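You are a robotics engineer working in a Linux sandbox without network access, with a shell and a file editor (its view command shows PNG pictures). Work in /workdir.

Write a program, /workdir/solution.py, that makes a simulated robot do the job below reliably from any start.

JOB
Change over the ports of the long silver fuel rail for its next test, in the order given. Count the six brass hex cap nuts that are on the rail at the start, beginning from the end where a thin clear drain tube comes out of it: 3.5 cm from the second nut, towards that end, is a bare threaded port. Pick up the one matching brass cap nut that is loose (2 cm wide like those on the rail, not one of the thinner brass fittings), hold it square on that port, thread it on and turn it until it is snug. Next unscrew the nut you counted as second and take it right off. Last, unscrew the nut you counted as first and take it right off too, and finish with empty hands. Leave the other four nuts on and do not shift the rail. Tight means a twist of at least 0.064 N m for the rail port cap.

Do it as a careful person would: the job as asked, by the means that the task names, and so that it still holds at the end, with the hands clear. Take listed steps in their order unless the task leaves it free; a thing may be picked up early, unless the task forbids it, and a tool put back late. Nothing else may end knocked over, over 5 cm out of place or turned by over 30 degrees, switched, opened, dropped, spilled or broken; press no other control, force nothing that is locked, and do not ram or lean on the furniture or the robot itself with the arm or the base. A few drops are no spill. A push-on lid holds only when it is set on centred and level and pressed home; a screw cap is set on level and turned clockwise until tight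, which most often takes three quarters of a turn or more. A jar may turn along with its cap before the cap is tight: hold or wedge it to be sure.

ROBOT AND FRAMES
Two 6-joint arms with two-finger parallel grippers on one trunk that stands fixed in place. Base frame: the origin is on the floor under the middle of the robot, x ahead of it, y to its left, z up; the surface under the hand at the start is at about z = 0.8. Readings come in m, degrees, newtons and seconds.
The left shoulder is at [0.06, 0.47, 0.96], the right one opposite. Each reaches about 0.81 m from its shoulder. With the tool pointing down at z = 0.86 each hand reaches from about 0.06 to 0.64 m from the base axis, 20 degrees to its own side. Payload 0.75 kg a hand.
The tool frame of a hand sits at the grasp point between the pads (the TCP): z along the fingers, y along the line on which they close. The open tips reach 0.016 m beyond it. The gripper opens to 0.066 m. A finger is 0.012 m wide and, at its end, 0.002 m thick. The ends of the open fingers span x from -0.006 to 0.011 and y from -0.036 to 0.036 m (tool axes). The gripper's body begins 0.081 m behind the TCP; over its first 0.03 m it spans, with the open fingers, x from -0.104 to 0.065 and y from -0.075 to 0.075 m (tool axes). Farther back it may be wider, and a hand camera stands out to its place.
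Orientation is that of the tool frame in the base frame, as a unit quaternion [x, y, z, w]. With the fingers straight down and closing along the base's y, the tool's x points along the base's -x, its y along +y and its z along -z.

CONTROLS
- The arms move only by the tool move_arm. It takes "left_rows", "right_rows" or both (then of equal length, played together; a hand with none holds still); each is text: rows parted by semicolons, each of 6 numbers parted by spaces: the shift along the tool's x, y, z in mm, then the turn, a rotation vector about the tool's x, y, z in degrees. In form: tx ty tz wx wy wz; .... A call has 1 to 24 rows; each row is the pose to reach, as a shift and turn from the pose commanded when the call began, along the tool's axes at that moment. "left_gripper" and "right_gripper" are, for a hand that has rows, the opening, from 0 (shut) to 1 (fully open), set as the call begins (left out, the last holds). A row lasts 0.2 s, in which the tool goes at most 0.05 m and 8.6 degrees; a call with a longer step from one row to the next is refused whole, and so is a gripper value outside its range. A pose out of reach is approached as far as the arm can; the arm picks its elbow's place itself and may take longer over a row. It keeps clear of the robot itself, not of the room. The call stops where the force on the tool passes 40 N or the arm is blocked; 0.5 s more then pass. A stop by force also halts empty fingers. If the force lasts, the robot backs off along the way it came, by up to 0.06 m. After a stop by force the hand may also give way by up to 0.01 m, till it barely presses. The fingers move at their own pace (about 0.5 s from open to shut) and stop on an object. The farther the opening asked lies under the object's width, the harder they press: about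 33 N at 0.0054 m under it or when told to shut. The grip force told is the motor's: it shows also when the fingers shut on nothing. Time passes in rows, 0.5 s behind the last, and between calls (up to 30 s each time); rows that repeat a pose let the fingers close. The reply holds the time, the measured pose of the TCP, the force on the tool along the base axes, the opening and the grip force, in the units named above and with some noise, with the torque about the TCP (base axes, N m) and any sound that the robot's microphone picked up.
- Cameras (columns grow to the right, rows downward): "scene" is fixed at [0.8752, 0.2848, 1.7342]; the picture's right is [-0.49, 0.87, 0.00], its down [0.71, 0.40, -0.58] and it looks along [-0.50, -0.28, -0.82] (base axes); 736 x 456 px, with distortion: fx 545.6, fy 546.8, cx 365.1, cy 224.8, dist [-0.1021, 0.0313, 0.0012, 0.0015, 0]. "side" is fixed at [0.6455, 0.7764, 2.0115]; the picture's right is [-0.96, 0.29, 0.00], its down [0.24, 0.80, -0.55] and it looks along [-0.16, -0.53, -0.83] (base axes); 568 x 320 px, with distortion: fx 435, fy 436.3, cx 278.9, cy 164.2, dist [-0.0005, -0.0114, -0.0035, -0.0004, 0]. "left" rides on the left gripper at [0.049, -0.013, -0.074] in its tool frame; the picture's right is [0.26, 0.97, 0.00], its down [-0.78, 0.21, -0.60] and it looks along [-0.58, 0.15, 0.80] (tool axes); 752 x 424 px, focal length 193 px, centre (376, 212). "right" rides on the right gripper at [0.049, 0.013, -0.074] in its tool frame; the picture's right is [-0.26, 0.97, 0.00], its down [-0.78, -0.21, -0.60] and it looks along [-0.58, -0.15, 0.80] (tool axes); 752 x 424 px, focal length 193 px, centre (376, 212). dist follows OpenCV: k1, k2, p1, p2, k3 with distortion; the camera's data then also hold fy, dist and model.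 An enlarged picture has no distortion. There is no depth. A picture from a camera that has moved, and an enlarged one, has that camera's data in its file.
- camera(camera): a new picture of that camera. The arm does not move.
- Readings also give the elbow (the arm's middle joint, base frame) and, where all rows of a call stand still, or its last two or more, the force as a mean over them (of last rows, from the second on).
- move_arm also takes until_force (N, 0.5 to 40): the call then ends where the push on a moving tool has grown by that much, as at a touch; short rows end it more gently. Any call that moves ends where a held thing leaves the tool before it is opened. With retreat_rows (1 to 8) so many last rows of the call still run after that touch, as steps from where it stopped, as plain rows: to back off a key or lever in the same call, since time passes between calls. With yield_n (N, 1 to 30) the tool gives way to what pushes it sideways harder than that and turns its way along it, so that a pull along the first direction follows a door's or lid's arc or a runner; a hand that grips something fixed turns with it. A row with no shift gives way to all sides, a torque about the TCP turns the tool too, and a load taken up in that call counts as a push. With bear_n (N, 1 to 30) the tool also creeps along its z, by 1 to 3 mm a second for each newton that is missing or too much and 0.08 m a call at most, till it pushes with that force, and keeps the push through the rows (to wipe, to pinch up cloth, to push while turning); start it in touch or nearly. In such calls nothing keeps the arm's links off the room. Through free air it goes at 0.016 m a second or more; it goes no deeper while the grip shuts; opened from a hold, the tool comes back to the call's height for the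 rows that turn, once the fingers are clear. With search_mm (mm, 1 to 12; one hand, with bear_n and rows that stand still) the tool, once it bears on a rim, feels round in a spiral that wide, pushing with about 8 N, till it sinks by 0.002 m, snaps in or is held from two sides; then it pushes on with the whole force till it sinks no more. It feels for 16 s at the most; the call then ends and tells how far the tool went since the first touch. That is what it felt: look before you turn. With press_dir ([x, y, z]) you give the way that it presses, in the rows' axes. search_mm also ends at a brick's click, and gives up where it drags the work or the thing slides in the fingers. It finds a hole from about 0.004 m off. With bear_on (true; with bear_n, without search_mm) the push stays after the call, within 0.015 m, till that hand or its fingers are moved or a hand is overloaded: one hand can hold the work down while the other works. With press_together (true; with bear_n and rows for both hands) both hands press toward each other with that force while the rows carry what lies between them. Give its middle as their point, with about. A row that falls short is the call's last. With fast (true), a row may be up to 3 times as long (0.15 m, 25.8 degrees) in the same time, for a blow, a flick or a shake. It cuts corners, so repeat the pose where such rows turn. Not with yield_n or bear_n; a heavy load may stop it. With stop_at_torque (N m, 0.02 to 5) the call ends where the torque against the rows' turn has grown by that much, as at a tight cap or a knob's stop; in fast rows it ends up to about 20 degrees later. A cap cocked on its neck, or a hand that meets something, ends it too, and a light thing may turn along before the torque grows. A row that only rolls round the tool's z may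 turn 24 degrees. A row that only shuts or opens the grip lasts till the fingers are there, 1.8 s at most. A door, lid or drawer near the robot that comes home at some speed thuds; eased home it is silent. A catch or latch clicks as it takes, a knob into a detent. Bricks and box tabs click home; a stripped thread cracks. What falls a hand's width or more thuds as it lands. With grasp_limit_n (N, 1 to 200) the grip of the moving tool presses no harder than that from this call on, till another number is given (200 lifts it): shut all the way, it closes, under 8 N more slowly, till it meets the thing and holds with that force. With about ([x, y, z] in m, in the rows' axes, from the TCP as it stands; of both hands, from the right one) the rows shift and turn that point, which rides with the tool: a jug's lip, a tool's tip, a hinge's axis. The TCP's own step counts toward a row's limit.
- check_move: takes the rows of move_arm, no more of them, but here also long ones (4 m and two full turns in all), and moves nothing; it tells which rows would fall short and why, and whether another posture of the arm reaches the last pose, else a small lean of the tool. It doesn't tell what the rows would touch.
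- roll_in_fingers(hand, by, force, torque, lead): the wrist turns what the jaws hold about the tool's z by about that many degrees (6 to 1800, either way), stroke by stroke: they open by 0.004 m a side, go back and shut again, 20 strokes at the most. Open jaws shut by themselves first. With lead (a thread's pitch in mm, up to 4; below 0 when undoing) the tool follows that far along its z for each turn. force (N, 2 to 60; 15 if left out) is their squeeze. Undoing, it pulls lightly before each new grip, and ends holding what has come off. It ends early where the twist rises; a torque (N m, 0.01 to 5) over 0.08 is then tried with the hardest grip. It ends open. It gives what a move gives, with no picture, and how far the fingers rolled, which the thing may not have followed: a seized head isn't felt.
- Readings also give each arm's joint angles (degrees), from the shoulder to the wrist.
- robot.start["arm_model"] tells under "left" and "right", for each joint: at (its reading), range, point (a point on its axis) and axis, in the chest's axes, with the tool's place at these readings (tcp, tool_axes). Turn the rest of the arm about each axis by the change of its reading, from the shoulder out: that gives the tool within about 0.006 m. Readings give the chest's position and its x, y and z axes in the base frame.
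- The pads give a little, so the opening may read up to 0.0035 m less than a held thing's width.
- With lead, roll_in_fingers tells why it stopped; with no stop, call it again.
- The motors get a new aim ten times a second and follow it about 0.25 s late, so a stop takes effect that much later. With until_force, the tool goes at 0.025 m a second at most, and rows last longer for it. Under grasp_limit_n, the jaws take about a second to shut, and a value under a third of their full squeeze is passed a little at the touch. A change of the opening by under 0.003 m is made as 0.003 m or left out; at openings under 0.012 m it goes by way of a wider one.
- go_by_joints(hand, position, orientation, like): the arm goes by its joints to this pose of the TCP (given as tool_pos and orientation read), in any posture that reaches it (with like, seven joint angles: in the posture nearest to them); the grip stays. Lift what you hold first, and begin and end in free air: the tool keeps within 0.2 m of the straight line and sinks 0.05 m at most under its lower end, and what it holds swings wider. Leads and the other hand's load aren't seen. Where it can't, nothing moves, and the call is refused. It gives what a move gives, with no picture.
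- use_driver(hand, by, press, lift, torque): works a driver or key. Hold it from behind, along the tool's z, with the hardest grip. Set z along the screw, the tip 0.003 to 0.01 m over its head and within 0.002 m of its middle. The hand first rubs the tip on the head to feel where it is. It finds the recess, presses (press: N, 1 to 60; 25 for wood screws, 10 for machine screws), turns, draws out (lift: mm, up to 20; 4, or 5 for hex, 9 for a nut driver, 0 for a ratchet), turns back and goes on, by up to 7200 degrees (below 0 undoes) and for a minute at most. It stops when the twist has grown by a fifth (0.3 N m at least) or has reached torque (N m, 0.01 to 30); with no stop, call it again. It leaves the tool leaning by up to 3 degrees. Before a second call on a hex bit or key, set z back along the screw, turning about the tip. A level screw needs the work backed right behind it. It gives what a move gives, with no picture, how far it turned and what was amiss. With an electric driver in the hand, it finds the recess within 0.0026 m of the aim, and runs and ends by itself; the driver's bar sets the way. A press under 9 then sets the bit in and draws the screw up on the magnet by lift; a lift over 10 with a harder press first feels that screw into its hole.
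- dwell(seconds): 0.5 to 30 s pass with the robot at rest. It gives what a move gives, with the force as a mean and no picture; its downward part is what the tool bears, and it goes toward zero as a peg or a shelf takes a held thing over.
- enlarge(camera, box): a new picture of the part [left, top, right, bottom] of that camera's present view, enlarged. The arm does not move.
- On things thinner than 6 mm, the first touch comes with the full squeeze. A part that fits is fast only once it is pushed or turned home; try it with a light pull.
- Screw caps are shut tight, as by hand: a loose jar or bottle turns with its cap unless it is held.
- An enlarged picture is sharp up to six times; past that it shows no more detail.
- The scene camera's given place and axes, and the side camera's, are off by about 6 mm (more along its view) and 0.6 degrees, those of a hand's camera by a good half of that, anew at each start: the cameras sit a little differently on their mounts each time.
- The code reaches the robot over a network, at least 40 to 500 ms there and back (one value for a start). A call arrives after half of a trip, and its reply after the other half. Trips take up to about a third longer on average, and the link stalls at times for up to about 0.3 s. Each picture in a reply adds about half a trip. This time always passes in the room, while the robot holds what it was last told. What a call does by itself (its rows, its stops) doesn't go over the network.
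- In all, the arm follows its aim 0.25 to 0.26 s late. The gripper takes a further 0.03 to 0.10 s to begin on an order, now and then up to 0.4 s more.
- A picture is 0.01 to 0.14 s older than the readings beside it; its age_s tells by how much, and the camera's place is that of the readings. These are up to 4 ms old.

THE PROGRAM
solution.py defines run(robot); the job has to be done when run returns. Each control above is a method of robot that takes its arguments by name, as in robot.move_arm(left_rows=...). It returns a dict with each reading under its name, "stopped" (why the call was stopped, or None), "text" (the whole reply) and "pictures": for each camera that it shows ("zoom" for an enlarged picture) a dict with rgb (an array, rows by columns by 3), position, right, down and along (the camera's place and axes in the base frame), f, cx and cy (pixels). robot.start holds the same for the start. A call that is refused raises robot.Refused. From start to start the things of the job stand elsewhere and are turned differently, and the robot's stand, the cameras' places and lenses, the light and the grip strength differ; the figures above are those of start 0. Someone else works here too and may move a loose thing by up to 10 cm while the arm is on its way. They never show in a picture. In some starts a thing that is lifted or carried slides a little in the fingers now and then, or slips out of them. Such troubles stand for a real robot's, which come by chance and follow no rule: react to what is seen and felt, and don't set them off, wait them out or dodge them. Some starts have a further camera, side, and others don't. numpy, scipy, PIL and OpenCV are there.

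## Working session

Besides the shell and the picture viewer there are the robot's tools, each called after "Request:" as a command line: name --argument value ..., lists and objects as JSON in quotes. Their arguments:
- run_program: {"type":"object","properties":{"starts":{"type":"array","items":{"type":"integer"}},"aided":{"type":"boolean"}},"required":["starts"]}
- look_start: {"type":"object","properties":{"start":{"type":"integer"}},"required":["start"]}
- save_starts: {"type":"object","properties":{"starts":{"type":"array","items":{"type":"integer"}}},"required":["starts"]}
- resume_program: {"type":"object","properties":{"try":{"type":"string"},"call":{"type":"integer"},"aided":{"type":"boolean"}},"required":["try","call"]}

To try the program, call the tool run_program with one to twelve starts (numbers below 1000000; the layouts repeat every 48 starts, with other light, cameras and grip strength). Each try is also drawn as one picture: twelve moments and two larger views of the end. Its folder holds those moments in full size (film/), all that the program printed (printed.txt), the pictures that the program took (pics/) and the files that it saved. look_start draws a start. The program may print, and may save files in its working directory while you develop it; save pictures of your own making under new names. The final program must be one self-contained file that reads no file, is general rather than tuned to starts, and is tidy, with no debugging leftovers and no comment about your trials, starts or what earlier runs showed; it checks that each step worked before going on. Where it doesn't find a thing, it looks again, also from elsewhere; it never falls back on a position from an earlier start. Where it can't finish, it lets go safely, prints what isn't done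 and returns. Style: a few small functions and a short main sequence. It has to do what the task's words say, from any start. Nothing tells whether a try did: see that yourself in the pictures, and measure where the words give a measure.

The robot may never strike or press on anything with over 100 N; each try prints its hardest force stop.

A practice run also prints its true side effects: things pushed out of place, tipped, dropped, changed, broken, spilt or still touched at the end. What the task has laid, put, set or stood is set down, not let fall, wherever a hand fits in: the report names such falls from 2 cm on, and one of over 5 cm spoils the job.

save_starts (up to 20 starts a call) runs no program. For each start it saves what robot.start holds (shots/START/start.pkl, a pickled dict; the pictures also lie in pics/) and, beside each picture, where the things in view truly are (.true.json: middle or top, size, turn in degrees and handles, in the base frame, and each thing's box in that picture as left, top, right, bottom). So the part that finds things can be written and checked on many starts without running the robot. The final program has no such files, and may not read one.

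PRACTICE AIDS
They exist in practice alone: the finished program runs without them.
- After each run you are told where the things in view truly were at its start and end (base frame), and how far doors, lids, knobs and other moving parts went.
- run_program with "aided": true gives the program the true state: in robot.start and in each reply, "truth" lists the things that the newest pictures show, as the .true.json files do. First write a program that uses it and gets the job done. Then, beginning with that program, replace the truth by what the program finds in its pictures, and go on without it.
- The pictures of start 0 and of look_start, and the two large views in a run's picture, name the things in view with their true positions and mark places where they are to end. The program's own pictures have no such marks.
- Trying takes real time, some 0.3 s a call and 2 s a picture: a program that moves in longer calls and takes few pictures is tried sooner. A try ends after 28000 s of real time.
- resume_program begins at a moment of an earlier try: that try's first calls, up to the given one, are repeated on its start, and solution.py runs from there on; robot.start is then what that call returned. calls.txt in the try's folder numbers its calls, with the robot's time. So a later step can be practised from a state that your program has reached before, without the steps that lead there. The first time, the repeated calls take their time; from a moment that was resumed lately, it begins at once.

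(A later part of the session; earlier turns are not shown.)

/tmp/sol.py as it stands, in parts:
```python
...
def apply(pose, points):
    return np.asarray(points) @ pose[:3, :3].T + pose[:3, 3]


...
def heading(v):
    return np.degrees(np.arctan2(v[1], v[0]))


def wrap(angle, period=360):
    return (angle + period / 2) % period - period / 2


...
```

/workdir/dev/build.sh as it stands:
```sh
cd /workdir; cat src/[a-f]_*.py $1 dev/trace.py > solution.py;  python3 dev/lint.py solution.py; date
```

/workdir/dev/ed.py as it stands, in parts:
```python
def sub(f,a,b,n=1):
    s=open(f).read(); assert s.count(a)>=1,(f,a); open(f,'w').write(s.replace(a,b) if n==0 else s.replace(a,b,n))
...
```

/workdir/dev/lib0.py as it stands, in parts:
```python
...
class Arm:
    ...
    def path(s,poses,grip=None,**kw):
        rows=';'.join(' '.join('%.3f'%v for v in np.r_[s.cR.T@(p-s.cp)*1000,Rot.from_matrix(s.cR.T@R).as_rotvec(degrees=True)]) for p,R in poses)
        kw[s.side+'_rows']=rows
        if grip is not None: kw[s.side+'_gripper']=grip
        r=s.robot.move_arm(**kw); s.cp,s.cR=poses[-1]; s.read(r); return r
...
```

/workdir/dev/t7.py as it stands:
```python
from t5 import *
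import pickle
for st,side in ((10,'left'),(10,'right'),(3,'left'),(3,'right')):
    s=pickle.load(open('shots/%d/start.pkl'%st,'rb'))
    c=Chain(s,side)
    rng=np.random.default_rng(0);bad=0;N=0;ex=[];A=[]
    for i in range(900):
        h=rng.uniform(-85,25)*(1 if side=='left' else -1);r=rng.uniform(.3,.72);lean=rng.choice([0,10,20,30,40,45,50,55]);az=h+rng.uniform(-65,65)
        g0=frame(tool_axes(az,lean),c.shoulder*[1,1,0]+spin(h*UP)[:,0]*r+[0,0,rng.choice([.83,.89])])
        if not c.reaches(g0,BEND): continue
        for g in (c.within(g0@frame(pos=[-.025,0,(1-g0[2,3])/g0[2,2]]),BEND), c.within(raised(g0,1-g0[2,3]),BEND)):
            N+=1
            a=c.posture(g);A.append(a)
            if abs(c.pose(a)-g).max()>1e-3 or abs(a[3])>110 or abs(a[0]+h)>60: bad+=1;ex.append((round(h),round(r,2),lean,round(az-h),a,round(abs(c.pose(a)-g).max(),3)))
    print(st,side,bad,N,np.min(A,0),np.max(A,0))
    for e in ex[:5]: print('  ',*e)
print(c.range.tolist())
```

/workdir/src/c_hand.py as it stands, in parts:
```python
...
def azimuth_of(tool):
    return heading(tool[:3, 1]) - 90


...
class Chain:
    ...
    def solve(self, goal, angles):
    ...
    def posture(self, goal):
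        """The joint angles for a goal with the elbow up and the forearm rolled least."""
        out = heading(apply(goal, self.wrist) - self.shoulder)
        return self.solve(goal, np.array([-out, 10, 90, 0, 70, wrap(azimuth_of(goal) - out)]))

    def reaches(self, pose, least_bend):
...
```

```bash
cd /workdir; python3 - <<'E'
import sys; sys.path.insert(0,'dev')
from ed import *
sub('src/c_hand.py',"""        out = heading(apply(goal, self.wrist) - self.shoulder)
        return self.solve(goal, np.array([-out, 10, 90, 0, 70, wrap(azimuth_of(goal) - out)]))
""","""        out, way = heading(apply(goal, self.wrist) - self.shoulder), np.sign(self.axes[0, 2])
        return self.solve(goal, np.array([way * out, 10, 90, 0, 70, way * wrap(out - azimuth_of(goal))]))
""")
sub('dev/t7.py',"abs(a[0]+h)>60","abs(a[0]-np.sign(c.axes[0,2])*h)>85")
E
cat src/[a-f]_*.py > /tmp/sol.py; python3 dev/t7.py; sh dev/build.sh
```

```text
10 left 2 1226 [ -89.2  -50.2   51.2  -71.3   21.2 -128.3] [161.1  43.8 152.3  70.2 104.6 134.1]
   -84 0.38 55 -16 [  -5.9  -48.5  151.7   52.2   95.1 -110.1] 0.0
   15 0.35 55 28 [ 72.8 -29.4 142.1 -48.1  95.8 123. ] 0.0
10 right 2 1224 [-106.1  -50.2   51.2  -70.2   21.2 -134.2] [174.5  43.8 152.3  71.2 104.7 128.2]
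   84 0.38 55 -16 [174.5 -48.5 151.7 -52.2  95.1 110. ] 0.0
   -15 0.35 55 28 [-102.8  -29.4  142.1   48.1   95.9 -123.1] 0.0
3 left 2 1226 [ -89.2  -50.2   51.1  -71.2   21.2 -128.3] [161.1  43.8 152.3  70.2 104.6 134.1]
   -84 0.38 55 -16 [  -5.9  -48.5  151.7   52.2   95.1 -110.1] 0.0
   15 0.35 55 28 [ 72.8 -29.4 142.1 -48.1  95.9 123. ] 0.0
3 right 2 1224 [-106.1  -50.2   51.2  -70.3   21.2 -134.2] [174.5  43.8 152.3  71.3 104.6 128.2]
   84 0.38 55 -16 [174.5 -48.5 151.7 -52.2  95.1 110. ] 0.0
   -15 0.35 55 28 [-102.8  -29.4  142.1   48.1   95.8 -123.1] 0.0
[[-175.0, 175.0], [-104.0, 70.0], [15.227928877043482, 178.0], [-175.0, 175.0], [-105.0, 126.0], [-175.0, 175.0]]
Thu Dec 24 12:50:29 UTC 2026
```

Request:
run_program --starts '[58,74,75,76,77,78,79,80,81,82,83,94]'

```text
start 58: the program ran to its end; ended at 543 s after 435 calls; force stops 0; side effects: none; picture: runs/024_start58/film.png
truly, at the start (base frame, m): fuel rail assembly middle [0.466, -0.085, 0.844], turned 2.0 degrees; rail port cap middle [0.3, -0.15, 0.811], turned -90.0 degrees; holder drain tube middle [0.49, -0.117, 0.845]; rail port cap middle [0.554, -0.199, 0.879], turned 2.0 degrees; rail port cap middle [0.556, -0.235, 0.879], turned 2.0 degrees; rail port cap middle [0.547, -0.051, 0.879], turned 2.0 degrees; rail port cap middle [0.538, 0.13, 0.879], turned 2.0 degrees; rail port cap middle [0.56, -0.312, 0.879], turned 2.0 degrees; rail port cap middle [0.561, -0.348, 0.879], turned 2.0 degrees; large centring ring middle [0.683, -0.132, 0.807], turned -90.0 degrees; drilled centring ring middle [0.689, -0.245, 0.807], turned -90.0 degrees
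truly, at the end (base frame, m): fuel rail assembly middle [0.466, -0.085, 0.844], turned 2.0 degrees; rail port cap middle [0.561, -0.348, 0.879], turned 2.0 degrees; rail port cap middle [0.56, -0.312, 0.879], turned 2.0 degrees; rail port cap middle [0.556, -0.235, 0.879], turned 2.0 degrees; socket latch button middle [0.6, -0.665, 0.883], slid to -0.0 (shut 0.0, open 0.004); rail port cap middle [0.554, -0.199, 0.879], turned 2.0 degrees; clip jaw lever middle [0.635, 0.39, 0.804], turned to -0.0 degrees (shut 0.0, open 26.0); crocodile clip middle [0.635, 0.377, 0.804], turned -90.0 degrees; rail port cap middle [0.414, 0.172, 0.811], turned 21.0 degrees; clip jaw lever middle [0.67, 0.396, 0.804], turned to -0.0 degrees (shut 0.0, open 26.0); crocodile clip middle [0.676, 0.387, 0.804], turned -90.0 degrees; A15 big round plug middle [0.694, 0.364, 0.809], turned 5.0 degrees; wiring loom middle [0.701, 0.605, 0.818], turned -90.0 degrees; holder drain tube middle [0.49, -0.117, 0.845]; two-clip lead middle [0.655, 0.277, 0.802]; two-clip lead middle [0.661, 0.275, 0.803]
truly, parts that move: clip jaw lever turns from 0 (shut) to 26 (open) degrees: -0 at the start, -0 to -0 on the way, -0 at the end; clip jaw lever turns from 0 (shut) to 26 (open) degrees: -0 at the start, -0 to -0 on the way, -0 at the end; socket latch button slides from 0 (shut) to 4 (open) mm: -0 at the start, -0 to -0 on the way, -0 at the end; clip jaw lever turns from 0 (shut) to 26 (open) degrees: -0 at the start, -0 to -0 on the way, -0 at the end
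199 The cap nut came tight after 739 degrees.
REAL 1102 s

start 74: the program ran to its end; ended at 420 s after 308 calls; force stops 0; side effects: none; picture: runs/024_start74/film.png
truly, at the start (base frame, m): fuel rail assembly middle [0.459, 0.192, 0.844], turned 178.0 degrees; rail port cap middle [0.373, -0.019, 0.879], turned 178.0 degrees; rail port cap middle [0.379, 0.312, 0.879], turned 178.0 degrees; rail port cap middle [0.376, 0.163, 0.879], turned 178.0 degrees; rail port cap middle [0.379, 0.348, 0.879], turned 178.0 degrees; rail drain tube middle [0.2, -0.129, 0.842]; rail port cap middle [0.3, 0.05, 0.811], turned -90.0 degrees; holder drain tube middle [0.437, 0.225, 0.845]; rail port cap middle [0.38, 0.425, 0.879], turned 178.0 degrees; rail port cap middle [0.381, 0.461, 0.879], turned 178.0 degrees; two-clip lead housing middle [0.651, 0.366, 0.808], turned -179.0 degrees; small centring ring middle [0.684, 0.171, 0.807], turned -90.0 degrees
truly, at the end (base frame, m): fuel rail assembly middle [0.459, 0.192, 0.844], turned 178.0 degrees; rail port cap middle [0.381, 0.461, 0.879], turned 178.0 degrees; rail port cap middle [0.38, 0.425, 0.879], turned 178.0 degrees; rail port cap middle [0.379, 0.348, 0.879], turned 178.0 degrees; rail port cap middle [0.379, 0.312, 0.879], turned 178.0 degrees; socket latch button middle [0.6, -0.465, 0.883], slid to -0.0 (shut 0.0, open 0.004); holder drain tube middle [0.437, 0.225, 0.845]; rail port cap middle [0.561, 0.358, 0.811], turned -98.0 degrees; test key middle [0.608, -0.589, 0.863], slid to -0.0 (shut 0.0, open 0.002); rail port cap middle [0.376, 0.129, 0.879], turned -89.0 degrees; crocodile clip middle [0.635, 0.577, 0.804], turned -90.0 degrees; two-clip lead middle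 [0.655, 0.477, 0.802]; clip jaw lever middle [0.635, 0.59, 0.804], turned to -0.0 degrees (shut 0.0, open 26.0); two-clip lead middle [0.661, 0.475, 0.803]; two-clip lead housing middle [0.651, 0.366, 0.808], turned -179.0 degrees; clip jaw lever middle [0.67, 0.596, 0.804], turned to -0.0 degrees (shut 0.0, open 26.0)
truly, parts that move: clip jaw lever turns from 0 (shut) to 26 (open) degrees: -0 at the start, -0 to -0 on the way, -0 at the end; clip jaw lever turns from 0 (shut) to 26 (open) degrees: -0 at the start, -0 to -0 on the way, -0 at the end; socket latch button slides from 0 (shut) to 4 (open) mm: -0 at the start, -0 to -0 on the way, -0 at the end; test key slides from 0 (shut) to 2 (open) mm: -0 at the start, -0 to -0 on the way, -0 at the end; ohm key slides from 0 (shut) to 2 (open) mm: -0 at the start, -0 to -0 on the way, -0 at the end; power key slides from 0 (shut) to 2 (open) mm: -0 at the start, -0 to -0 on the way, -0 at the end; clip jaw lever turns from 0 (shut) to 26 (open) degrees: -0 at the start, -0 to -0 on the way, -0 at the end
144 The cap nut came tight after 721 degrees.
REAL 1191 s

start 75: the program ran to its end; ended at 657 s after 488 calls; force stops 0; side effects: none; picture: runs/024_start75/film.png
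truly, at the start (base frame, m): fuel rail assembly middle [0.455, -0.056, 0.844], turned -1.0 degrees; rail port cap middle [0.3, -0.05, 0.811], turned -90.0 degrees; holder drain tube middle [0.477, -0.089, 0.845]; rail port cap middle [0.537, 0.156, 0.879], turned -1.0 degrees; rail port cap middle [0.537, -0.174, 0.879], turned -1.0 degrees; rail port cap middle [0.537, -0.21, 0.879], turned -1.0 degrees; rail port cap middle [0.537, -0.026, 0.879], turned -1.0 degrees; rail port cap middle [0.538, -0.287, 0.879], turned -1.0 degrees; rail port cap middle [0.538, -0.324, 0.879], turned -1.0 degrees; two-clip lead housing middle [0.651, 0.266, 0.808], turned -179.0 degrees; small centring ring middle [0.684, 0.071, 0.807], turned -90.0 degrees; drilled centring ring middle [0.689, -0.145, 0.807], turned -90.0 degrees; large centring ring middle [0.683, -0.032, 0.807], turned -90.0 degrees; A15 lead housing middle [0.688, 0.272, 0.808], turned -180.0 degrees; rail drain tube middle [0.707, 0.229, 0.819]
truly, at the end (base frame, m): fuel rail assembly middle [0.455, -0.056, 0.844], turned -1.0 degrees; rail port cap middle [0.538, -0.324, 0.879], turned -1.0 degrees; rail port cap middle [0.538, -0.287, 0.879], turned -1.0 degrees; socket latch button middle [0.6, -0.565, 0.883], slid to -0.0 (shut 0.0, open 0.004); rail port cap middle [0.436, 0.225, 0.811], turned 27.0 degrees; rail port cap middle [0.538, -0.211, 0.879], turned -1.0 degrees; crocodile clip middle [0.635, 0.477, 0.804], turned -90.0 degrees; clip jaw lever middle [0.635, 0.49, 0.804], turned to -0.0 degrees (shut 0.0, open 26.0); test key middle [0.608, -0.689, 0.863], slid to -0.0 (shut 0.0, open 0.002); rail port cap middle [0.392, 0.167, 0.808], turned -69.0 degrees; rail port cap middle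 [0.537, -0.174, 0.879], turned -1.0 degrees; two-clip lead middle [0.654, 0.377, 0.802]; clip jaw lever middle [0.67, 0.496, 0.804], turned to -0.0 degrees (shut 0.0, open 26.0); two-clip lead middle [0.661, 0.375, 0.803]; crocodile clip middle [0.676, 0.487, 0.804], turned -90.0 degrees; A15 big round plug middle [0.694, 0.464, 0.809], turned 5.0 degrees
truly, parts that move: clip jaw lever turns from 0 (shut) to 26 (open) degrees: -0 at the start, -0 to -0 on the way, -0 at the end; clip jaw lever turns from 0 (shut) to 26 (open) degrees: -0 at the start, -0 to -0 on the way, -0 at the end; socket latch button slides from 0 (shut) to 4 (open) mm: -0 at the start, -0 to -0 on the way, -0 at the end; test key slides from 0 (shut) to 2 (open) mm: -0 at the start, -0 to -0 on the way, -0 at the end; power key slides from 0 (shut) to 2 (open) mm: -0 at the start, -0 to -0 on the way, -0 at the end; ohm key slides from 0 (shut) to 2 (open) mm: -0 at the start, -0 to -0 on the way, -0 at the end; clip jaw lever turns from 0 (shut) to 26 (open) degrees: -0 at the start, -0 to -0 on the way, -0 at the end
229 The cap nut came tight after 735 degrees.
380 take_off: the right hand lost sight of the nut
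REAL 1391 s

start 76: the program ran to its end; ended at 595 s after 550 calls; force stops 1, the hardest at 40 N; side effects: none; picture: runs/024_start76/film.png
truly, at the start (base frame, m): fuel rail assembly middle [0.498, -0.061, 0.844], turned 0.0 degrees; rail port cap middle [0.35, -0.1, 0.811], turned -90.0 degrees; holder drain tube middle [0.521, -0.094, 0.845]; rail port cap middle [0.579, 0.151, 0.879], turned 0.0 degrees; rail port cap middle [0.581, -0.179, 0.879], turned 0.0 degrees; rail port cap middle [0.581, -0.215, 0.879], turned 0.0 degrees; rail port cap middle [0.58, -0.03, 0.879], turned 0.0 degrees; rail port cap middle [0.582, -0.292, 0.879], turned 0.0 degrees; rail port cap middle [0.582, -0.328, 0.879], turned 0.0 degrees; two-clip lead housing middle [0.701, 0.216, 0.808], turned -179.0 degrees
truly, at the end (base frame, m): fuel rail assembly middle [0.498, -0.061, 0.844], turned 0.0 degrees; rail port cap middle [0.582, -0.328, 0.879], turned 0.0 degrees; rail port cap middle [0.582, -0.292, 0.879], turned 0.0 degrees; rail port cap middle [0.474, 0.254, 0.811], turned -28.0 degrees; socket latch button middle [0.65, -0.615, 0.883], slid to -0.0 (shut 0.0, open 0.004); rail port cap middle [0.581, -0.215, 0.879], turned 0.0 degrees; rail port cap middle [0.581, -0.179, 0.879], turned 0.0 degrees; clip jaw lever middle [0.685, 0.44, 0.804], turned to -0.0 degrees (shut 0.0, open 26.0); crocodile clip middle [0.685, 0.427, 0.804], turned -90.0 degrees; clip jaw lever middle [0.72, 0.446, 0.804], turned to -0.0 degrees (shut 0.0, open 26.0); crocodile clip middle [0.726, 0.437, 0.804], turned -90.0 degrees; two-clip lead middle [0.704, 0.327, 0.802]
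truly, parts that move: clip jaw lever turns from 0 (shut) to 26 (open) degrees: -0 at the start, -0 to -0 on the way, -0 at the end; clip jaw lever turns from 0 (shut) to 26 (open) degrees: -0 at the start, -0 to -0 on the way, -0 at the end; socket latch button slides from 0 (shut) to 4 (open) mm: -0 at the start, -0 to -0 on the way, -0 at the end; test key slides from 0 (shut) to 2 (open) mm: -0 at the start, -0 to -0 on the way, -0 at the end; clip jaw lever turns from 0 (shut) to 26 (open) degrees: -0 at the start, -0 to -0 on the way, -0 at the end
291 The cap nut came tight after 732 degrees.
420 take_off: the right hand lost sight of the nut
REAL 1411 s

start 77: the program ran to its end; ended at 620 s after 430 calls; force stops 0; side effects: none; picture: runs/024_start77/film.png
truly, at the start (base frame, m): fuel rail assembly middle [0.466, 0.036, 0.844], turned -2.0 degrees; rail port cap middle [0.3, -0.05, 0.811], turned -90.0 degrees; rail port cap middle [0.552, 0.246, 0.879], turned -2.0 degrees; rail port cap middle [0.546, -0.084, 0.879], turned -2.0 degrees; rail port cap middle [0.546, -0.12, 0.879], turned -2.0 degrees; holder drain tube middle [0.488, 0.003, 0.845]; rail port cap middle [0.544, -0.197, 0.879], turned -2.0 degrees; rail port cap middle [0.549, 0.065, 0.879], turned -2.0 degrees; rail port cap middle [0.544, -0.233, 0.879], turned -2.0 degrees; two-clip lead housing middle [0.651, 0.266, 0.808], turned -179.0 degrees; A15 lead housing middle [0.688, 0.272, 0.808], turned -180.0 degrees; two-clip lead middle [0.654, 0.377, 0.802]; two-clip lead middle [0.661, 0.375, 0.803]; large centring ring middle [0.683, -0.032, 0.807], turned -90.0 degrees; drilled centring ring middle [0.689, -0.145, 0.807], turned -90.0 degrees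; small centring ring middle [0.684, 0.071, 0.807], turned -90.0 degrees
truly, at the end (base frame, m): fuel rail assembly middle [0.466, 0.036, 0.844], turned -2.0 degrees; rail port cap middle [0.434, 0.321, 0.811], turned 36.0 degrees; socket latch button middle [0.6, -0.565, 0.883], slid to -0.0 (shut 0.0, open 0.004); rail port cap middle [0.544, -0.233, 0.879], turned -2.0 degrees; rail port cap middle [0.429, 0.196, 0.811], turned -4.0 degrees; rail port cap middle [0.544, -0.197, 0.879], turned -2.0 degrees; test key middle [0.608, -0.689, 0.863], slid to -0.0 (shut 0.0, open 0.002); two-clip lead middle [0.654, 0.377, 0.802]; two-clip lead middle [0.661, 0.375, 0.803]; A15 big round plug middle [0.694, 0.464, 0.809], turned 5.0 degrees; power key middle [0.608, -0.744, 0.863], slid to -0.0 (shut 0.0, open 0.002); A15 unit injector lead middle [0.695, 0.372, 0.804]; two-clip lead housing middle [0.651, 0.266, 0.808], turned -179.0 degrees; rail port cap middle [0.546, -0.12, 0.879], turned -2.0 degrees; A14 big round plug middle [0.72, 0.461, 0.809], turned -1.0 degrees; ohm key middle [0.657, -0.718, 0.863], slid to -0.0 (shut 0.0, open 0.002)
truly, parts that move: clip jaw lever turns from 0 (shut) to 26 (open) degrees: -0 at the start, -0 to -0 on the way, -0 at the end; clip jaw lever turns from 0 (shut) to 26 (open) degrees: -0 at the start, -0 to -0 on the way, -0 at the end; socket latch button slides from 0 (shut) to 4 (open) mm: -0 at the start, -0 to -0 on the way, -0 at the end; test key slides from 0 (shut) to 2 (open) mm: -0 at the start, -0 to -0 on the way, -0 at the end; power key slides from 0 (shut) to 2 (open) mm: -0 at the start, -0 to -0 on the way, -0 at the end; ohm key slides from 0 (shut) to 2 (open) mm: -0 at the start, -0 to -0 on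 the way, -0 at the end
202 The cap nut came tight after 721 degrees.
REAL 1148 s

start 78: the program ran to its end; ended at 598 s after 416 calls; force stops 0; side effects: none; picture: runs/024_start78/film.png
truly, at the start (base frame, m): fuel rail assembly middle [0.583, 0.056, 0.844], turned -179.0 degrees; rail port cap middle [0.498, 0.172, 0.879], turned -179.0 degrees; rail port cap middle [0.506, -0.158, 0.879], turned -179.0 degrees; rail port cap middle [0.497, 0.208, 0.879], turned -179.0 degrees; rail port cap middle [0.4, 0.05, 0.811], turned -90.0 degrees; rail port cap middle [0.501, 0.024, 0.879], turned -179.0 degrees; rail drain tube middle [0.34, -0.267, 0.811]; rail port cap middle [0.495, 0.285, 0.879], turned -179.0 degrees; holder drain tube middle [0.56, 0.088, 0.845]; rail port cap middle [0.494, 0.322, 0.879], turned -179.0 degrees
truly, at the end (base frame, m): fuel rail assembly middle [0.583, 0.056, 0.844], turned -179.0 degrees; rail port cap middle [0.494, 0.322, 0.879], turned -179.0 degrees; rail port cap middle [0.495, 0.285, 0.879], turned -179.0 degrees; rail drain tube middle [0.34, -0.267, 0.811]; rail port cap middle [0.497, 0.208, 0.879], turned -179.0 degrees; rail port cap middle [0.498, 0.172, 0.879], turned -179.0 degrees; socket latch button middle [0.7, -0.465, 0.883], slid to -0.0 (shut 0.0, open 0.004); rail port cap middle [0.599, -0.249, 0.811], turned -161.0 degrees; test key middle [0.708, -0.589, 0.863], slid to -0.0 (shut 0.0, open 0.002); power key middle [0.708, -0.644, 0.863], slid to -0.0 (shut 0.0, open 0.002)
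truly, parts that move: socket latch button slides from 0 (shut) to 4 (open) mm: -0 at the start, -0 to -0 on the way, -0 at the end; test key slides from 0 (shut) to 2 (open) mm: -0 at the start, -0 to -0 on the way, -0 at the end; power key slides from 0 (shut) to 2 (open) mm: -0 at the start, -0 to -0 on the way, -0 at the end; ohm key slides from 0 (shut) to 2 (open) mm: -0 at the start, -0 to -0 on the way, -0 at the end
192 The cap nut came tight after 736 degrees.
REAL 1300 s

start 79: the program ran to its end; ended at 412 s after 312 calls; force stops 0; side effects: none; picture: runs/024_start79/film.png
truly, at the start (base frame, m): fuel rail assembly middle [0.491, 0.131, 0.844], turned 179.0 degrees; rail port cap middle [0.406, -0.08, 0.879], turned 179.0 degrees; rail drain tube middle [0.238, -0.204, 0.838]; rail port cap middle [0.41, 0.25, 0.879], turned 179.0 degrees; rail port cap middle [0.408, 0.102, 0.879], turned 179.0 degrees; rail port cap middle [0.3, 0.05, 0.811], turned -90.0 degrees; rail port cap middle [0.41, 0.286, 0.879], turned 179.0 degrees; rail port cap middle [0.411, 0.363, 0.879], turned 179.0 degrees; holder drain tube middle [0.469, 0.164, 0.845]; rail port cap middle [0.412, 0.4, 0.879], turned 179.0 degrees; drilled centring ring middle [0.689, -0.045, 0.807], turned -90.0 degrees; large centring ring middle [0.683, 0.068, 0.807], turned -90.0 degrees
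truly, at the end (base frame, m): fuel rail assembly middle [0.491, 0.131, 0.844], turned 179.0 degrees; rail port cap middle [0.412, 0.4, 0.879], turned 179.0 degrees; rail port cap middle [0.411, 0.363, 0.879], turned 179.0 degrees; rail port cap middle [0.41, 0.286, 0.879], turned 179.0 degrees; rail port cap middle [0.41, 0.25, 0.879], turned 179.0 degrees; socket latch button middle [0.6, -0.465, 0.883], slid to -0.0 (shut 0.0, open 0.004); test key middle [0.608, -0.589, 0.863], slid to -0.0 (shut 0.0, open 0.002); rail drain tube middle [0.238, -0.204, 0.838]; power key middle [0.608, -0.644, 0.863], slid to -0.0 (shut 0.0, open 0.002); ohm key middle [0.657, -0.618, 0.863], slid to -0.0 (shut 0.0, open 0.002); holder drain tube middle [0.469, 0.164, 0.845]; crocodile clip middle [0.635, 0.577, 0.804], turned -90.0 degrees; two-clip lead middle [0.654, 0.477, 0.802]; clip jaw lever middle [0.635, 0.59, 0.804], turned to -0.0 degrees (shut 0.0, open 26.0); two-clip lead middle [0.661, 0.475, 0.803]; two-clip lead housing middle [0.651, 0.366, 0.808], turned -179.0 degrees
truly, parts that move: clip jaw lever turns from 0 (shut) to 26 (open) degrees: -0 at the start, -0 to -0 on the way, -0 at the end; clip jaw lever turns from 0 (shut) to 26 (open) degrees: -0 at the start, -0 to -0 on the way, -0 at the end; socket latch button slides from 0 (shut) to 4 (open) mm: -0 at the start, -0 to -0 on the way, -0 at the end; test key slides from 0 (shut) to 2 (open) mm: -0 at the start, -0 to -0 on the way, -0 at the end; power key slides from 0 (shut) to 2 (open) mm: -0 at the start, -0 to -0 on the way, -0 at the end; ohm key slides from 0 (shut) to 2 (open) mm: -0 at the start, -0 to -0 on the way, -0 at the end; clip jaw lever turns from 0 (shut) to 26 (open) degrees: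 -0 at the start, -0 to -0 on the way, -0 at the end
130 The cap nut came tight after 720 degrees.
REAL 1197 s

start 80: the program ran to its end; ended at 518 s after 349 calls; force stops 0; side effects: none; picture: runs/024_start80/film.png
truly, at the start (base frame, m): fuel rail assembly middle [0.536, 0.13, 0.844], turned 179.0 degrees; rail port cap middle [0.453, -0.082, 0.879], turned 179.0 degrees; rail drain tube middle [0.294, -0.205, 0.814]; rail port cap middle [0.35, 0.0, 0.811], turned -90.0 degrees; rail port cap middle [0.454, 0.1, 0.879], turned 179.0 degrees; rail port cap middle [0.454, 0.398, 0.879], turned 179.0 degrees; holder drain tube middle [0.514, 0.163, 0.845]; rail port cap middle [0.454, 0.362, 0.879], turned 179.0 degrees
truly, at the end (base frame, m): fuel rail assembly middle [0.536, 0.13, 0.844], turned 179.0 degrees; rail port cap middle [0.454, 0.398, 0.879], turned 179.0 degrees; rail port cap middle [0.454, 0.362, 0.879], turned 179.0 degrees; rail port cap middle [0.454, 0.285, 0.879], turned 179.0 degrees; rail port cap middle [0.454, 0.248, 0.879], turned 179.0 degrees; socket latch button middle [0.65, -0.515, 0.883], slid to -0.0 (shut 0.0, open 0.004); rail drain tube middle [0.294, -0.205, 0.814]; test key middle [0.658, -0.639, 0.863], slid to -0.0 (shut 0.0, open 0.002); holder drain tube middle [0.514, 0.163, 0.845]; rail port cap middle [0.382, 0.137, 0.811], turned -133.0 degrees; crocodile clip middle [0.685, 0.527, 0.804], turned -90.0 degrees; clip jaw lever middle [0.685, 0.54, 0.804], turned to -0.0 degrees (shut 0.0, open 26.0); power key middle [0.658, -0.694, 0.863], slid to -0.0 (shut 0.0, open 0.002); two-clip lead middle [0.705, 0.427, 0.802]; two-clip lead middle [0.711, 0.425, 0.803]; ohm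 key middle [0.707, -0.668, 0.863], slid to -0.0 (shut 0.0, open 0.002)
truly, parts that move: clip jaw lever turns from 0 (shut) to 26 (open) degrees: -0 at the start, -0 to -0 on the way, -0 at the end; clip jaw lever turns from 0 (shut) to 26 (open) degrees: -0 at the start, -0 to -0 on the way, -0 at the end; socket latch button slides from 0 (shut) to 4 (open) mm: -0 at the start, -0 to -0 on the way, -0 at the end; test key slides from 0 (shut) to 2 (open) mm: -0 at the start, -0 to -0 on the way, -0 at the end; clip jaw lever turns from 0 (shut) to 26 (open) degrees: -0 at the start, -0 to -0 on the way, -0 at the end; power key slides from 0 (shut) to 2 (open) mm: -0 at the start, -0 to -0 on the way, -0 at the end; ohm key slides from 0 (shut) to 2 (open) mm: -0 at the start, -0 to -0 on the way, -0 at the end
135 The cap nut came tight after 736 degrees.
REAL 1471 s

start 81: the program ran to its end; ended at 485 s after 334 calls; force stops 0; side effects: none; picture: runs/024_start81/film.png
truly, at the start (base frame, m): fuel rail assembly middle [0.472, 0.096, 0.844], turned -179.0 degrees; rail port cap middle [0.394, -0.118, 0.879], turned -179.0 degrees; rail port cap middle [0.39, 0.064, 0.879], turned -179.0 degrees; rail port cap middle [0.387, 0.212, 0.879], turned -179.0 degrees; rail drain tube middle [0.224, -0.222, 0.84]; rail port cap middle [0.386, 0.249, 0.879], turned -179.0 degrees; rail port cap middle [0.3, 0.0, 0.811], turned -90.0 degrees; holder drain tube middle [0.449, 0.128, 0.845]; rail port cap middle [0.385, 0.326, 0.879], turned -179.0 degrees; rail port cap middle [0.384, 0.362, 0.879], turned -179.0 degrees; drilled centring ring middle [0.689, -0.095, 0.807], turned -90.0 degrees; large centring ring middle [0.683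, 0.018, 0.807], turned -90.0 degrees
truly, at the end (base frame, m): fuel rail assembly middle [0.472, 0.096, 0.844], turned -179.0 degrees; rail port cap middle [0.384, 0.362, 0.879], turned -179.0 degrees; rail port cap middle [0.385, 0.326, 0.879], turned -179.0 degrees; rail port cap middle [0.386, 0.249, 0.879], turned -179.0 degrees; socket latch button middle [0.6, -0.515, 0.883], slid to -0.0 (shut 0.0, open 0.004); rail port cap middle [0.387, 0.212, 0.879], turned -179.0 degrees; rail drain tube middle [0.224, -0.222, 0.84]; test key middle [0.608, -0.639, 0.863], slid to -0.0 (shut 0.0, open 0.002); crocodile clip middle [0.635, 0.527, 0.804], turned -90.0 degrees; clip jaw lever middle [0.635, 0.54, 0.804], turned to -0.0 degrees (shut 0.0, open 26.0); power key middle [0.608, -0.694, 0.863], slid to -0.0 (shut 0.0, open 0.002); two-clip lead middle [0.655, 0.427, 0.802]; two-clip lead middle [0.661, 0.425, 0.803]; holder drain tube middle [0.449, 0.128, 0.845]; ohm key middle [0.657, -0.668, 0.863], slid to -0.0 (shut 0.0, open 0.002); rail port cap middle [0.515, -0.175, 0.811], turned -142.0 degrees
truly, parts that move: clip jaw lever turns from 0 (shut) to 26 (open) degrees: -0 at the start, -0 to -0 on the way, -0 at the end; clip jaw lever turns from 0 (shut) to 26 (open) degrees: -0 at the start, -0 to -0 on the way, -0 at the end; socket latch button slides from 0 (shut) to 4 (open) mm: -0 at the start, -0 to -0 on the way, -0 at the end; test key slides from 0 (shut) to 2 (open) mm: -0 at the start, -0 to -0 on the way, -0 at the end; power key slides from 0 (shut) to 2 (open) mm: -0 at the start, -0 to -0 on the way, -0 at the end; ohm key slides from 0 (shut) to 2 (open) mm: -0 at the start, -0 to -0 on the way, -0 at the end; clip jaw lever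 turns from 0 (shut) to 26 (open) degrees: -0 at the start, -0 to -0 on the way, -0 at the end
145 The cap nut came tight after 720 degrees.
REAL 1373 s

start 82: the program ran to its end; ended at 590 s after 414 calls; force stops 0; side effects: none; picture: runs/024_start82/film.png
truly, at the start (base frame, m): fuel rail assembly middle [0.465, 0.017, 0.844], turned 2.0 degrees; rail port cap middle [0.3, -0.05, 0.811], turned -90.0 degrees; holder drain tube middle [0.489, -0.015, 0.845]; rail port cap middle [0.552, -0.098, 0.879], turned 2.0 degrees; rail port cap middle [0.553, -0.134, 0.879], turned 2.0 degrees; rail port cap middle [0.556, -0.211, 0.879], turned 2.0 degrees; rail port cap middle [0.546, 0.05, 0.879], turned 2.0 degrees; rail port cap middle [0.557, -0.247, 0.879], turned 2.0 degrees; rail port cap middle [0.539, 0.232, 0.879], turned 2.0 degrees; large centring ring middle [0.683, -0.032, 0.807], turned -90.0 degrees; drilled centring ring middle [0.689, -0.145, 0.807], turned -90.0 degrees
truly, at the end (base frame, m): fuel rail assembly middle [0.465, 0.017, 0.844], turned 2.0 degrees; rail port cap middle [0.436, 0.348, 0.811], turned 42.0 degrees; socket latch button middle [0.6, -0.565, 0.883], slid to -0.0 (shut 0.0, open 0.004); rail port cap middle [0.557, -0.247, 0.879], turned 1.0 degrees; rail port cap middle [0.556, -0.211, 0.879], turned 2.0 degrees; crocodile clip middle [0.635, 0.477, 0.804], turned -90.0 degrees; clip jaw lever middle [0.635, 0.49, 0.804], turned to -0.0 degrees (shut 0.0, open 26.0); test key middle [0.608, -0.689, 0.863], slid to -0.0 (shut 0.0, open 0.002); rail port cap middle [0.317, 0.15, 0.811], turned 5.0 degrees; two-clip lead middle [0.654, 0.377, 0.802]; clip jaw lever middle [0.67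, 0.496, 0.804], turned to -0.0 degrees (shut 0.0, open 26.0); two-clip lead middle [0.661, 0.375, 0.803]; crocodile clip middle [0.676, 0.487, 0.804], turned -90.0 degrees; A15 big round plug middle [0.694, 0.464, 0.809], turned 5.0 degrees; power key middle [0.608, -0.744, 0.863], slid to -0.0 (shut 0.0, open 0.002); rail port cap middle [0.553, -0.134, 0.879], turned 2.0 degrees
truly, parts that move: clip jaw lever turns from 0 (shut) to 26 (open) degrees: -0 at the start, -0 to -0 on the way, -0 at the end; clip jaw lever turns from 0 (shut) to 26 (open) degrees: -0 at the start, -0 to -0 on the way, -0 at the end; socket latch button slides from 0 (shut) to 4 (open) mm: -0 at the start, -0 to -0 on the way, -0 at the end; test key slides from 0 (shut) to 2 (open) mm: -0 at the start, -0 to -0 on the way, -0 at the end; power key slides from 0 (shut) to 2 (open) mm: -0 at the start, -0 to -0 on the way, -0 at the end; ohm key slides from 0 (shut) to 2 (open) mm: -0 at the start, -0 to -0 on the way, -0 at the end; clip jaw lever turns from 0 (shut) to 26 (open) degrees: -0 at the start, -0 to -0 on the way, -0 at the end
187 The cap nut came tight after 734 degrees.
REAL 1302 s

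start 83: the program ran to its end; ended at 564 s after 327 calls; force stops 0; side effects: none; picture: runs/024_start83/film.png
truly, at the start (base frame, m): fuel rail assembly middle [0.494, 0.1, 0.844], turned 180.0 degrees; rail port cap middle [0.413, -0.112, 0.879], turned 180.0 degrees; rail drain tube middle [0.242, -0.221, 0.838]; rail port cap middle [0.35, -0.05, 0.811], turned -90.0 degrees; rail port cap middle [0.412, 0.069, 0.879], turned 180.0 degrees; rail port cap middle [0.411, 0.218, 0.879], turned 180.0 degrees; rail port cap middle [0.411, 0.254, 0.879], turned 180.0 degrees; holder drain tube middle [0.471, 0.133, 0.845]; rail port cap middle [0.41, 0.331, 0.879], turned 180.0 degrees; rail port cap middle [0.41, 0.367, 0.879], turned 180.0 degrees
truly, at the end (base frame, m): fuel rail assembly middle [0.494, 0.1, 0.844], turned 180.0 degrees; rail port cap middle [0.41, 0.367, 0.879], turned 180.0 degrees; rail port cap middle [0.41, 0.331, 0.879], turned 180.0 degrees; rail port cap middle [0.411, 0.254, 0.879], turned 180.0 degrees; rail port cap middle [0.411, 0.218, 0.879], turned 180.0 degrees; rail drain tube middle [0.242, -0.221, 0.838]; socket latch button middle [0.65, -0.565, 0.883], slid to -0.0 (shut 0.0, open 0.004); rail port cap middle [0.611, 0.28, 0.811], turned -142.0 degrees; holder drain tube middle [0.471, 0.133, 0.845]; rail port cap middle [0.518, -0.171, 0.811], turned -146.0 degrees; crocodile clip middle [0.685, 0.477, 0.804], turned -90.0 degrees; clip jaw lever middle [0.685, 0.49, 0.804], turned to -0.0 degrees (shut 0.0, open 26.0); two-clip lead middle [0.705, 0.377, 0.802]; clip jaw lever middle [0.72, 0.496, 0.804], turned to -0.0 degrees (shut 0.0, open 26.0); two-clip lead middle [0.711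, 0.375, 0.803]; crocodile clip middle [0.726, 0.487, 0.804], turned -90.0 degrees
truly, parts that move: clip jaw lever turns from 0 (shut) to 26 (open) degrees: -0 at the start, -0 to -0 on the way, -0 at the end; clip jaw lever turns from 0 (shut) to 26 (open) degrees: -0 at the start, -0 to -0 on the way, -0 at the end; socket latch button slides from 0 (shut) to 4 (open) mm: -0 at the start, -0 to -0 on the way, -0 at the end; test key slides from 0 (shut) to 2 (open) mm: -0 at the start, -0 to -0 on the way, -0 at the end; power key slides from 0 (shut) to 2 (open) mm: -0 at the start, -0 to -0 on the way, -0 at the end; clip jaw lever turns from 0 (shut) to 26 (open) degrees: -0 at the start, -0 to -0 on the way, -0 at the end
144 The cap nut came tight after 735 degrees.
REAL 1541 s

start 94: the program ran to its end; ended at 459 s after 367 calls; force stops 0; side effects: none; picture: runs/024_start94/film.png
truly, at the start (base frame, m): fuel rail assembly middle [0.54, 0.1, 0.844], turned -180.0 degrees; rail port cap middle [0.46, -0.113, 0.879], turned -180.0 degrees; rail drain tube middle [0.299, -0.237, 0.815]; rail port cap middle [0.35, 0.0, 0.811], turned -90.0 degrees; rail port cap middle [0.458, 0.069, 0.879], turned -180.0 degrees; rail port cap middle [0.455, 0.367, 0.879], turned -180.0 degrees; holder drain tube middle [0.517, 0.133, 0.845]; rail port cap middle [0.456, 0.217, 0.879], turned -180.0 degrees
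truly, at the end (base frame, m): fuel rail assembly middle [0.54, 0.1, 0.844], turned -180.0 degrees; rail port cap middle [0.455, 0.367, 0.879], turned -180.0 degrees; rail port cap middle [0.455, 0.33, 0.879], turned -180.0 degrees; rail port cap middle [0.456, 0.253, 0.879], turned -180.0 degrees; rail port cap middle [0.456, 0.217, 0.879], turned -180.0 degrees; rail drain tube middle [0.3, -0.237, 0.815]; socket latch button middle [0.65, -0.515, 0.883], slid to -0.0 (shut 0.0, open 0.004); test key middle [0.658, -0.639, 0.863], slid to -0.0 (shut 0.0, open 0.002); rail port cap middle [0.536, -0.196, 0.811], turned -153.0 degrees; crocodile clip middle [0.685, 0.527, 0.804], turned -90.0 degrees; clip jaw lever middle [0.685, 0.54, 0.804], turned to -0.0 degrees (shut 0.0, open 26.0); rail port cap middle [0.356, 0.116, 0.811], turned -131.0 degrees; holder drain tube middle [0.517, 0.133, 0.845]; two-clip lead middle [0.705, 0.427, 0.802]; two-clip lead middle [0.711, 0.425, 0.803]; clip jaw lever middle [0.72, 0.546, 0.804], turned to -0.0 degrees (shut 0.0, open 26.0)
truly, parts that move: clip jaw lever turns from 0 (shut) to 26 (open) degrees: -0 at the start, -0 to -0 on the way, -0 at the end; clip jaw lever turns from 0 (shut) to 26 (open) degrees: -0 at the start, -0 to -0 on the way, -0 at the end; socket latch button slides from 0 (shut) to 4 (open) mm: -0 at the start, -0 to -0 on the way, -0 at the end; test key slides from 0 (shut) to 2 (open) mm: -0 at the start, -0 to -0 on the way, -0 at the end; clip jaw lever turns from 0 (shut) to 26 (open) degrees: -0 at the start, -0 to -0 on the way, -0 at the end
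187 The cap nut came tight after 735 degrees.
REAL 1412 s
```

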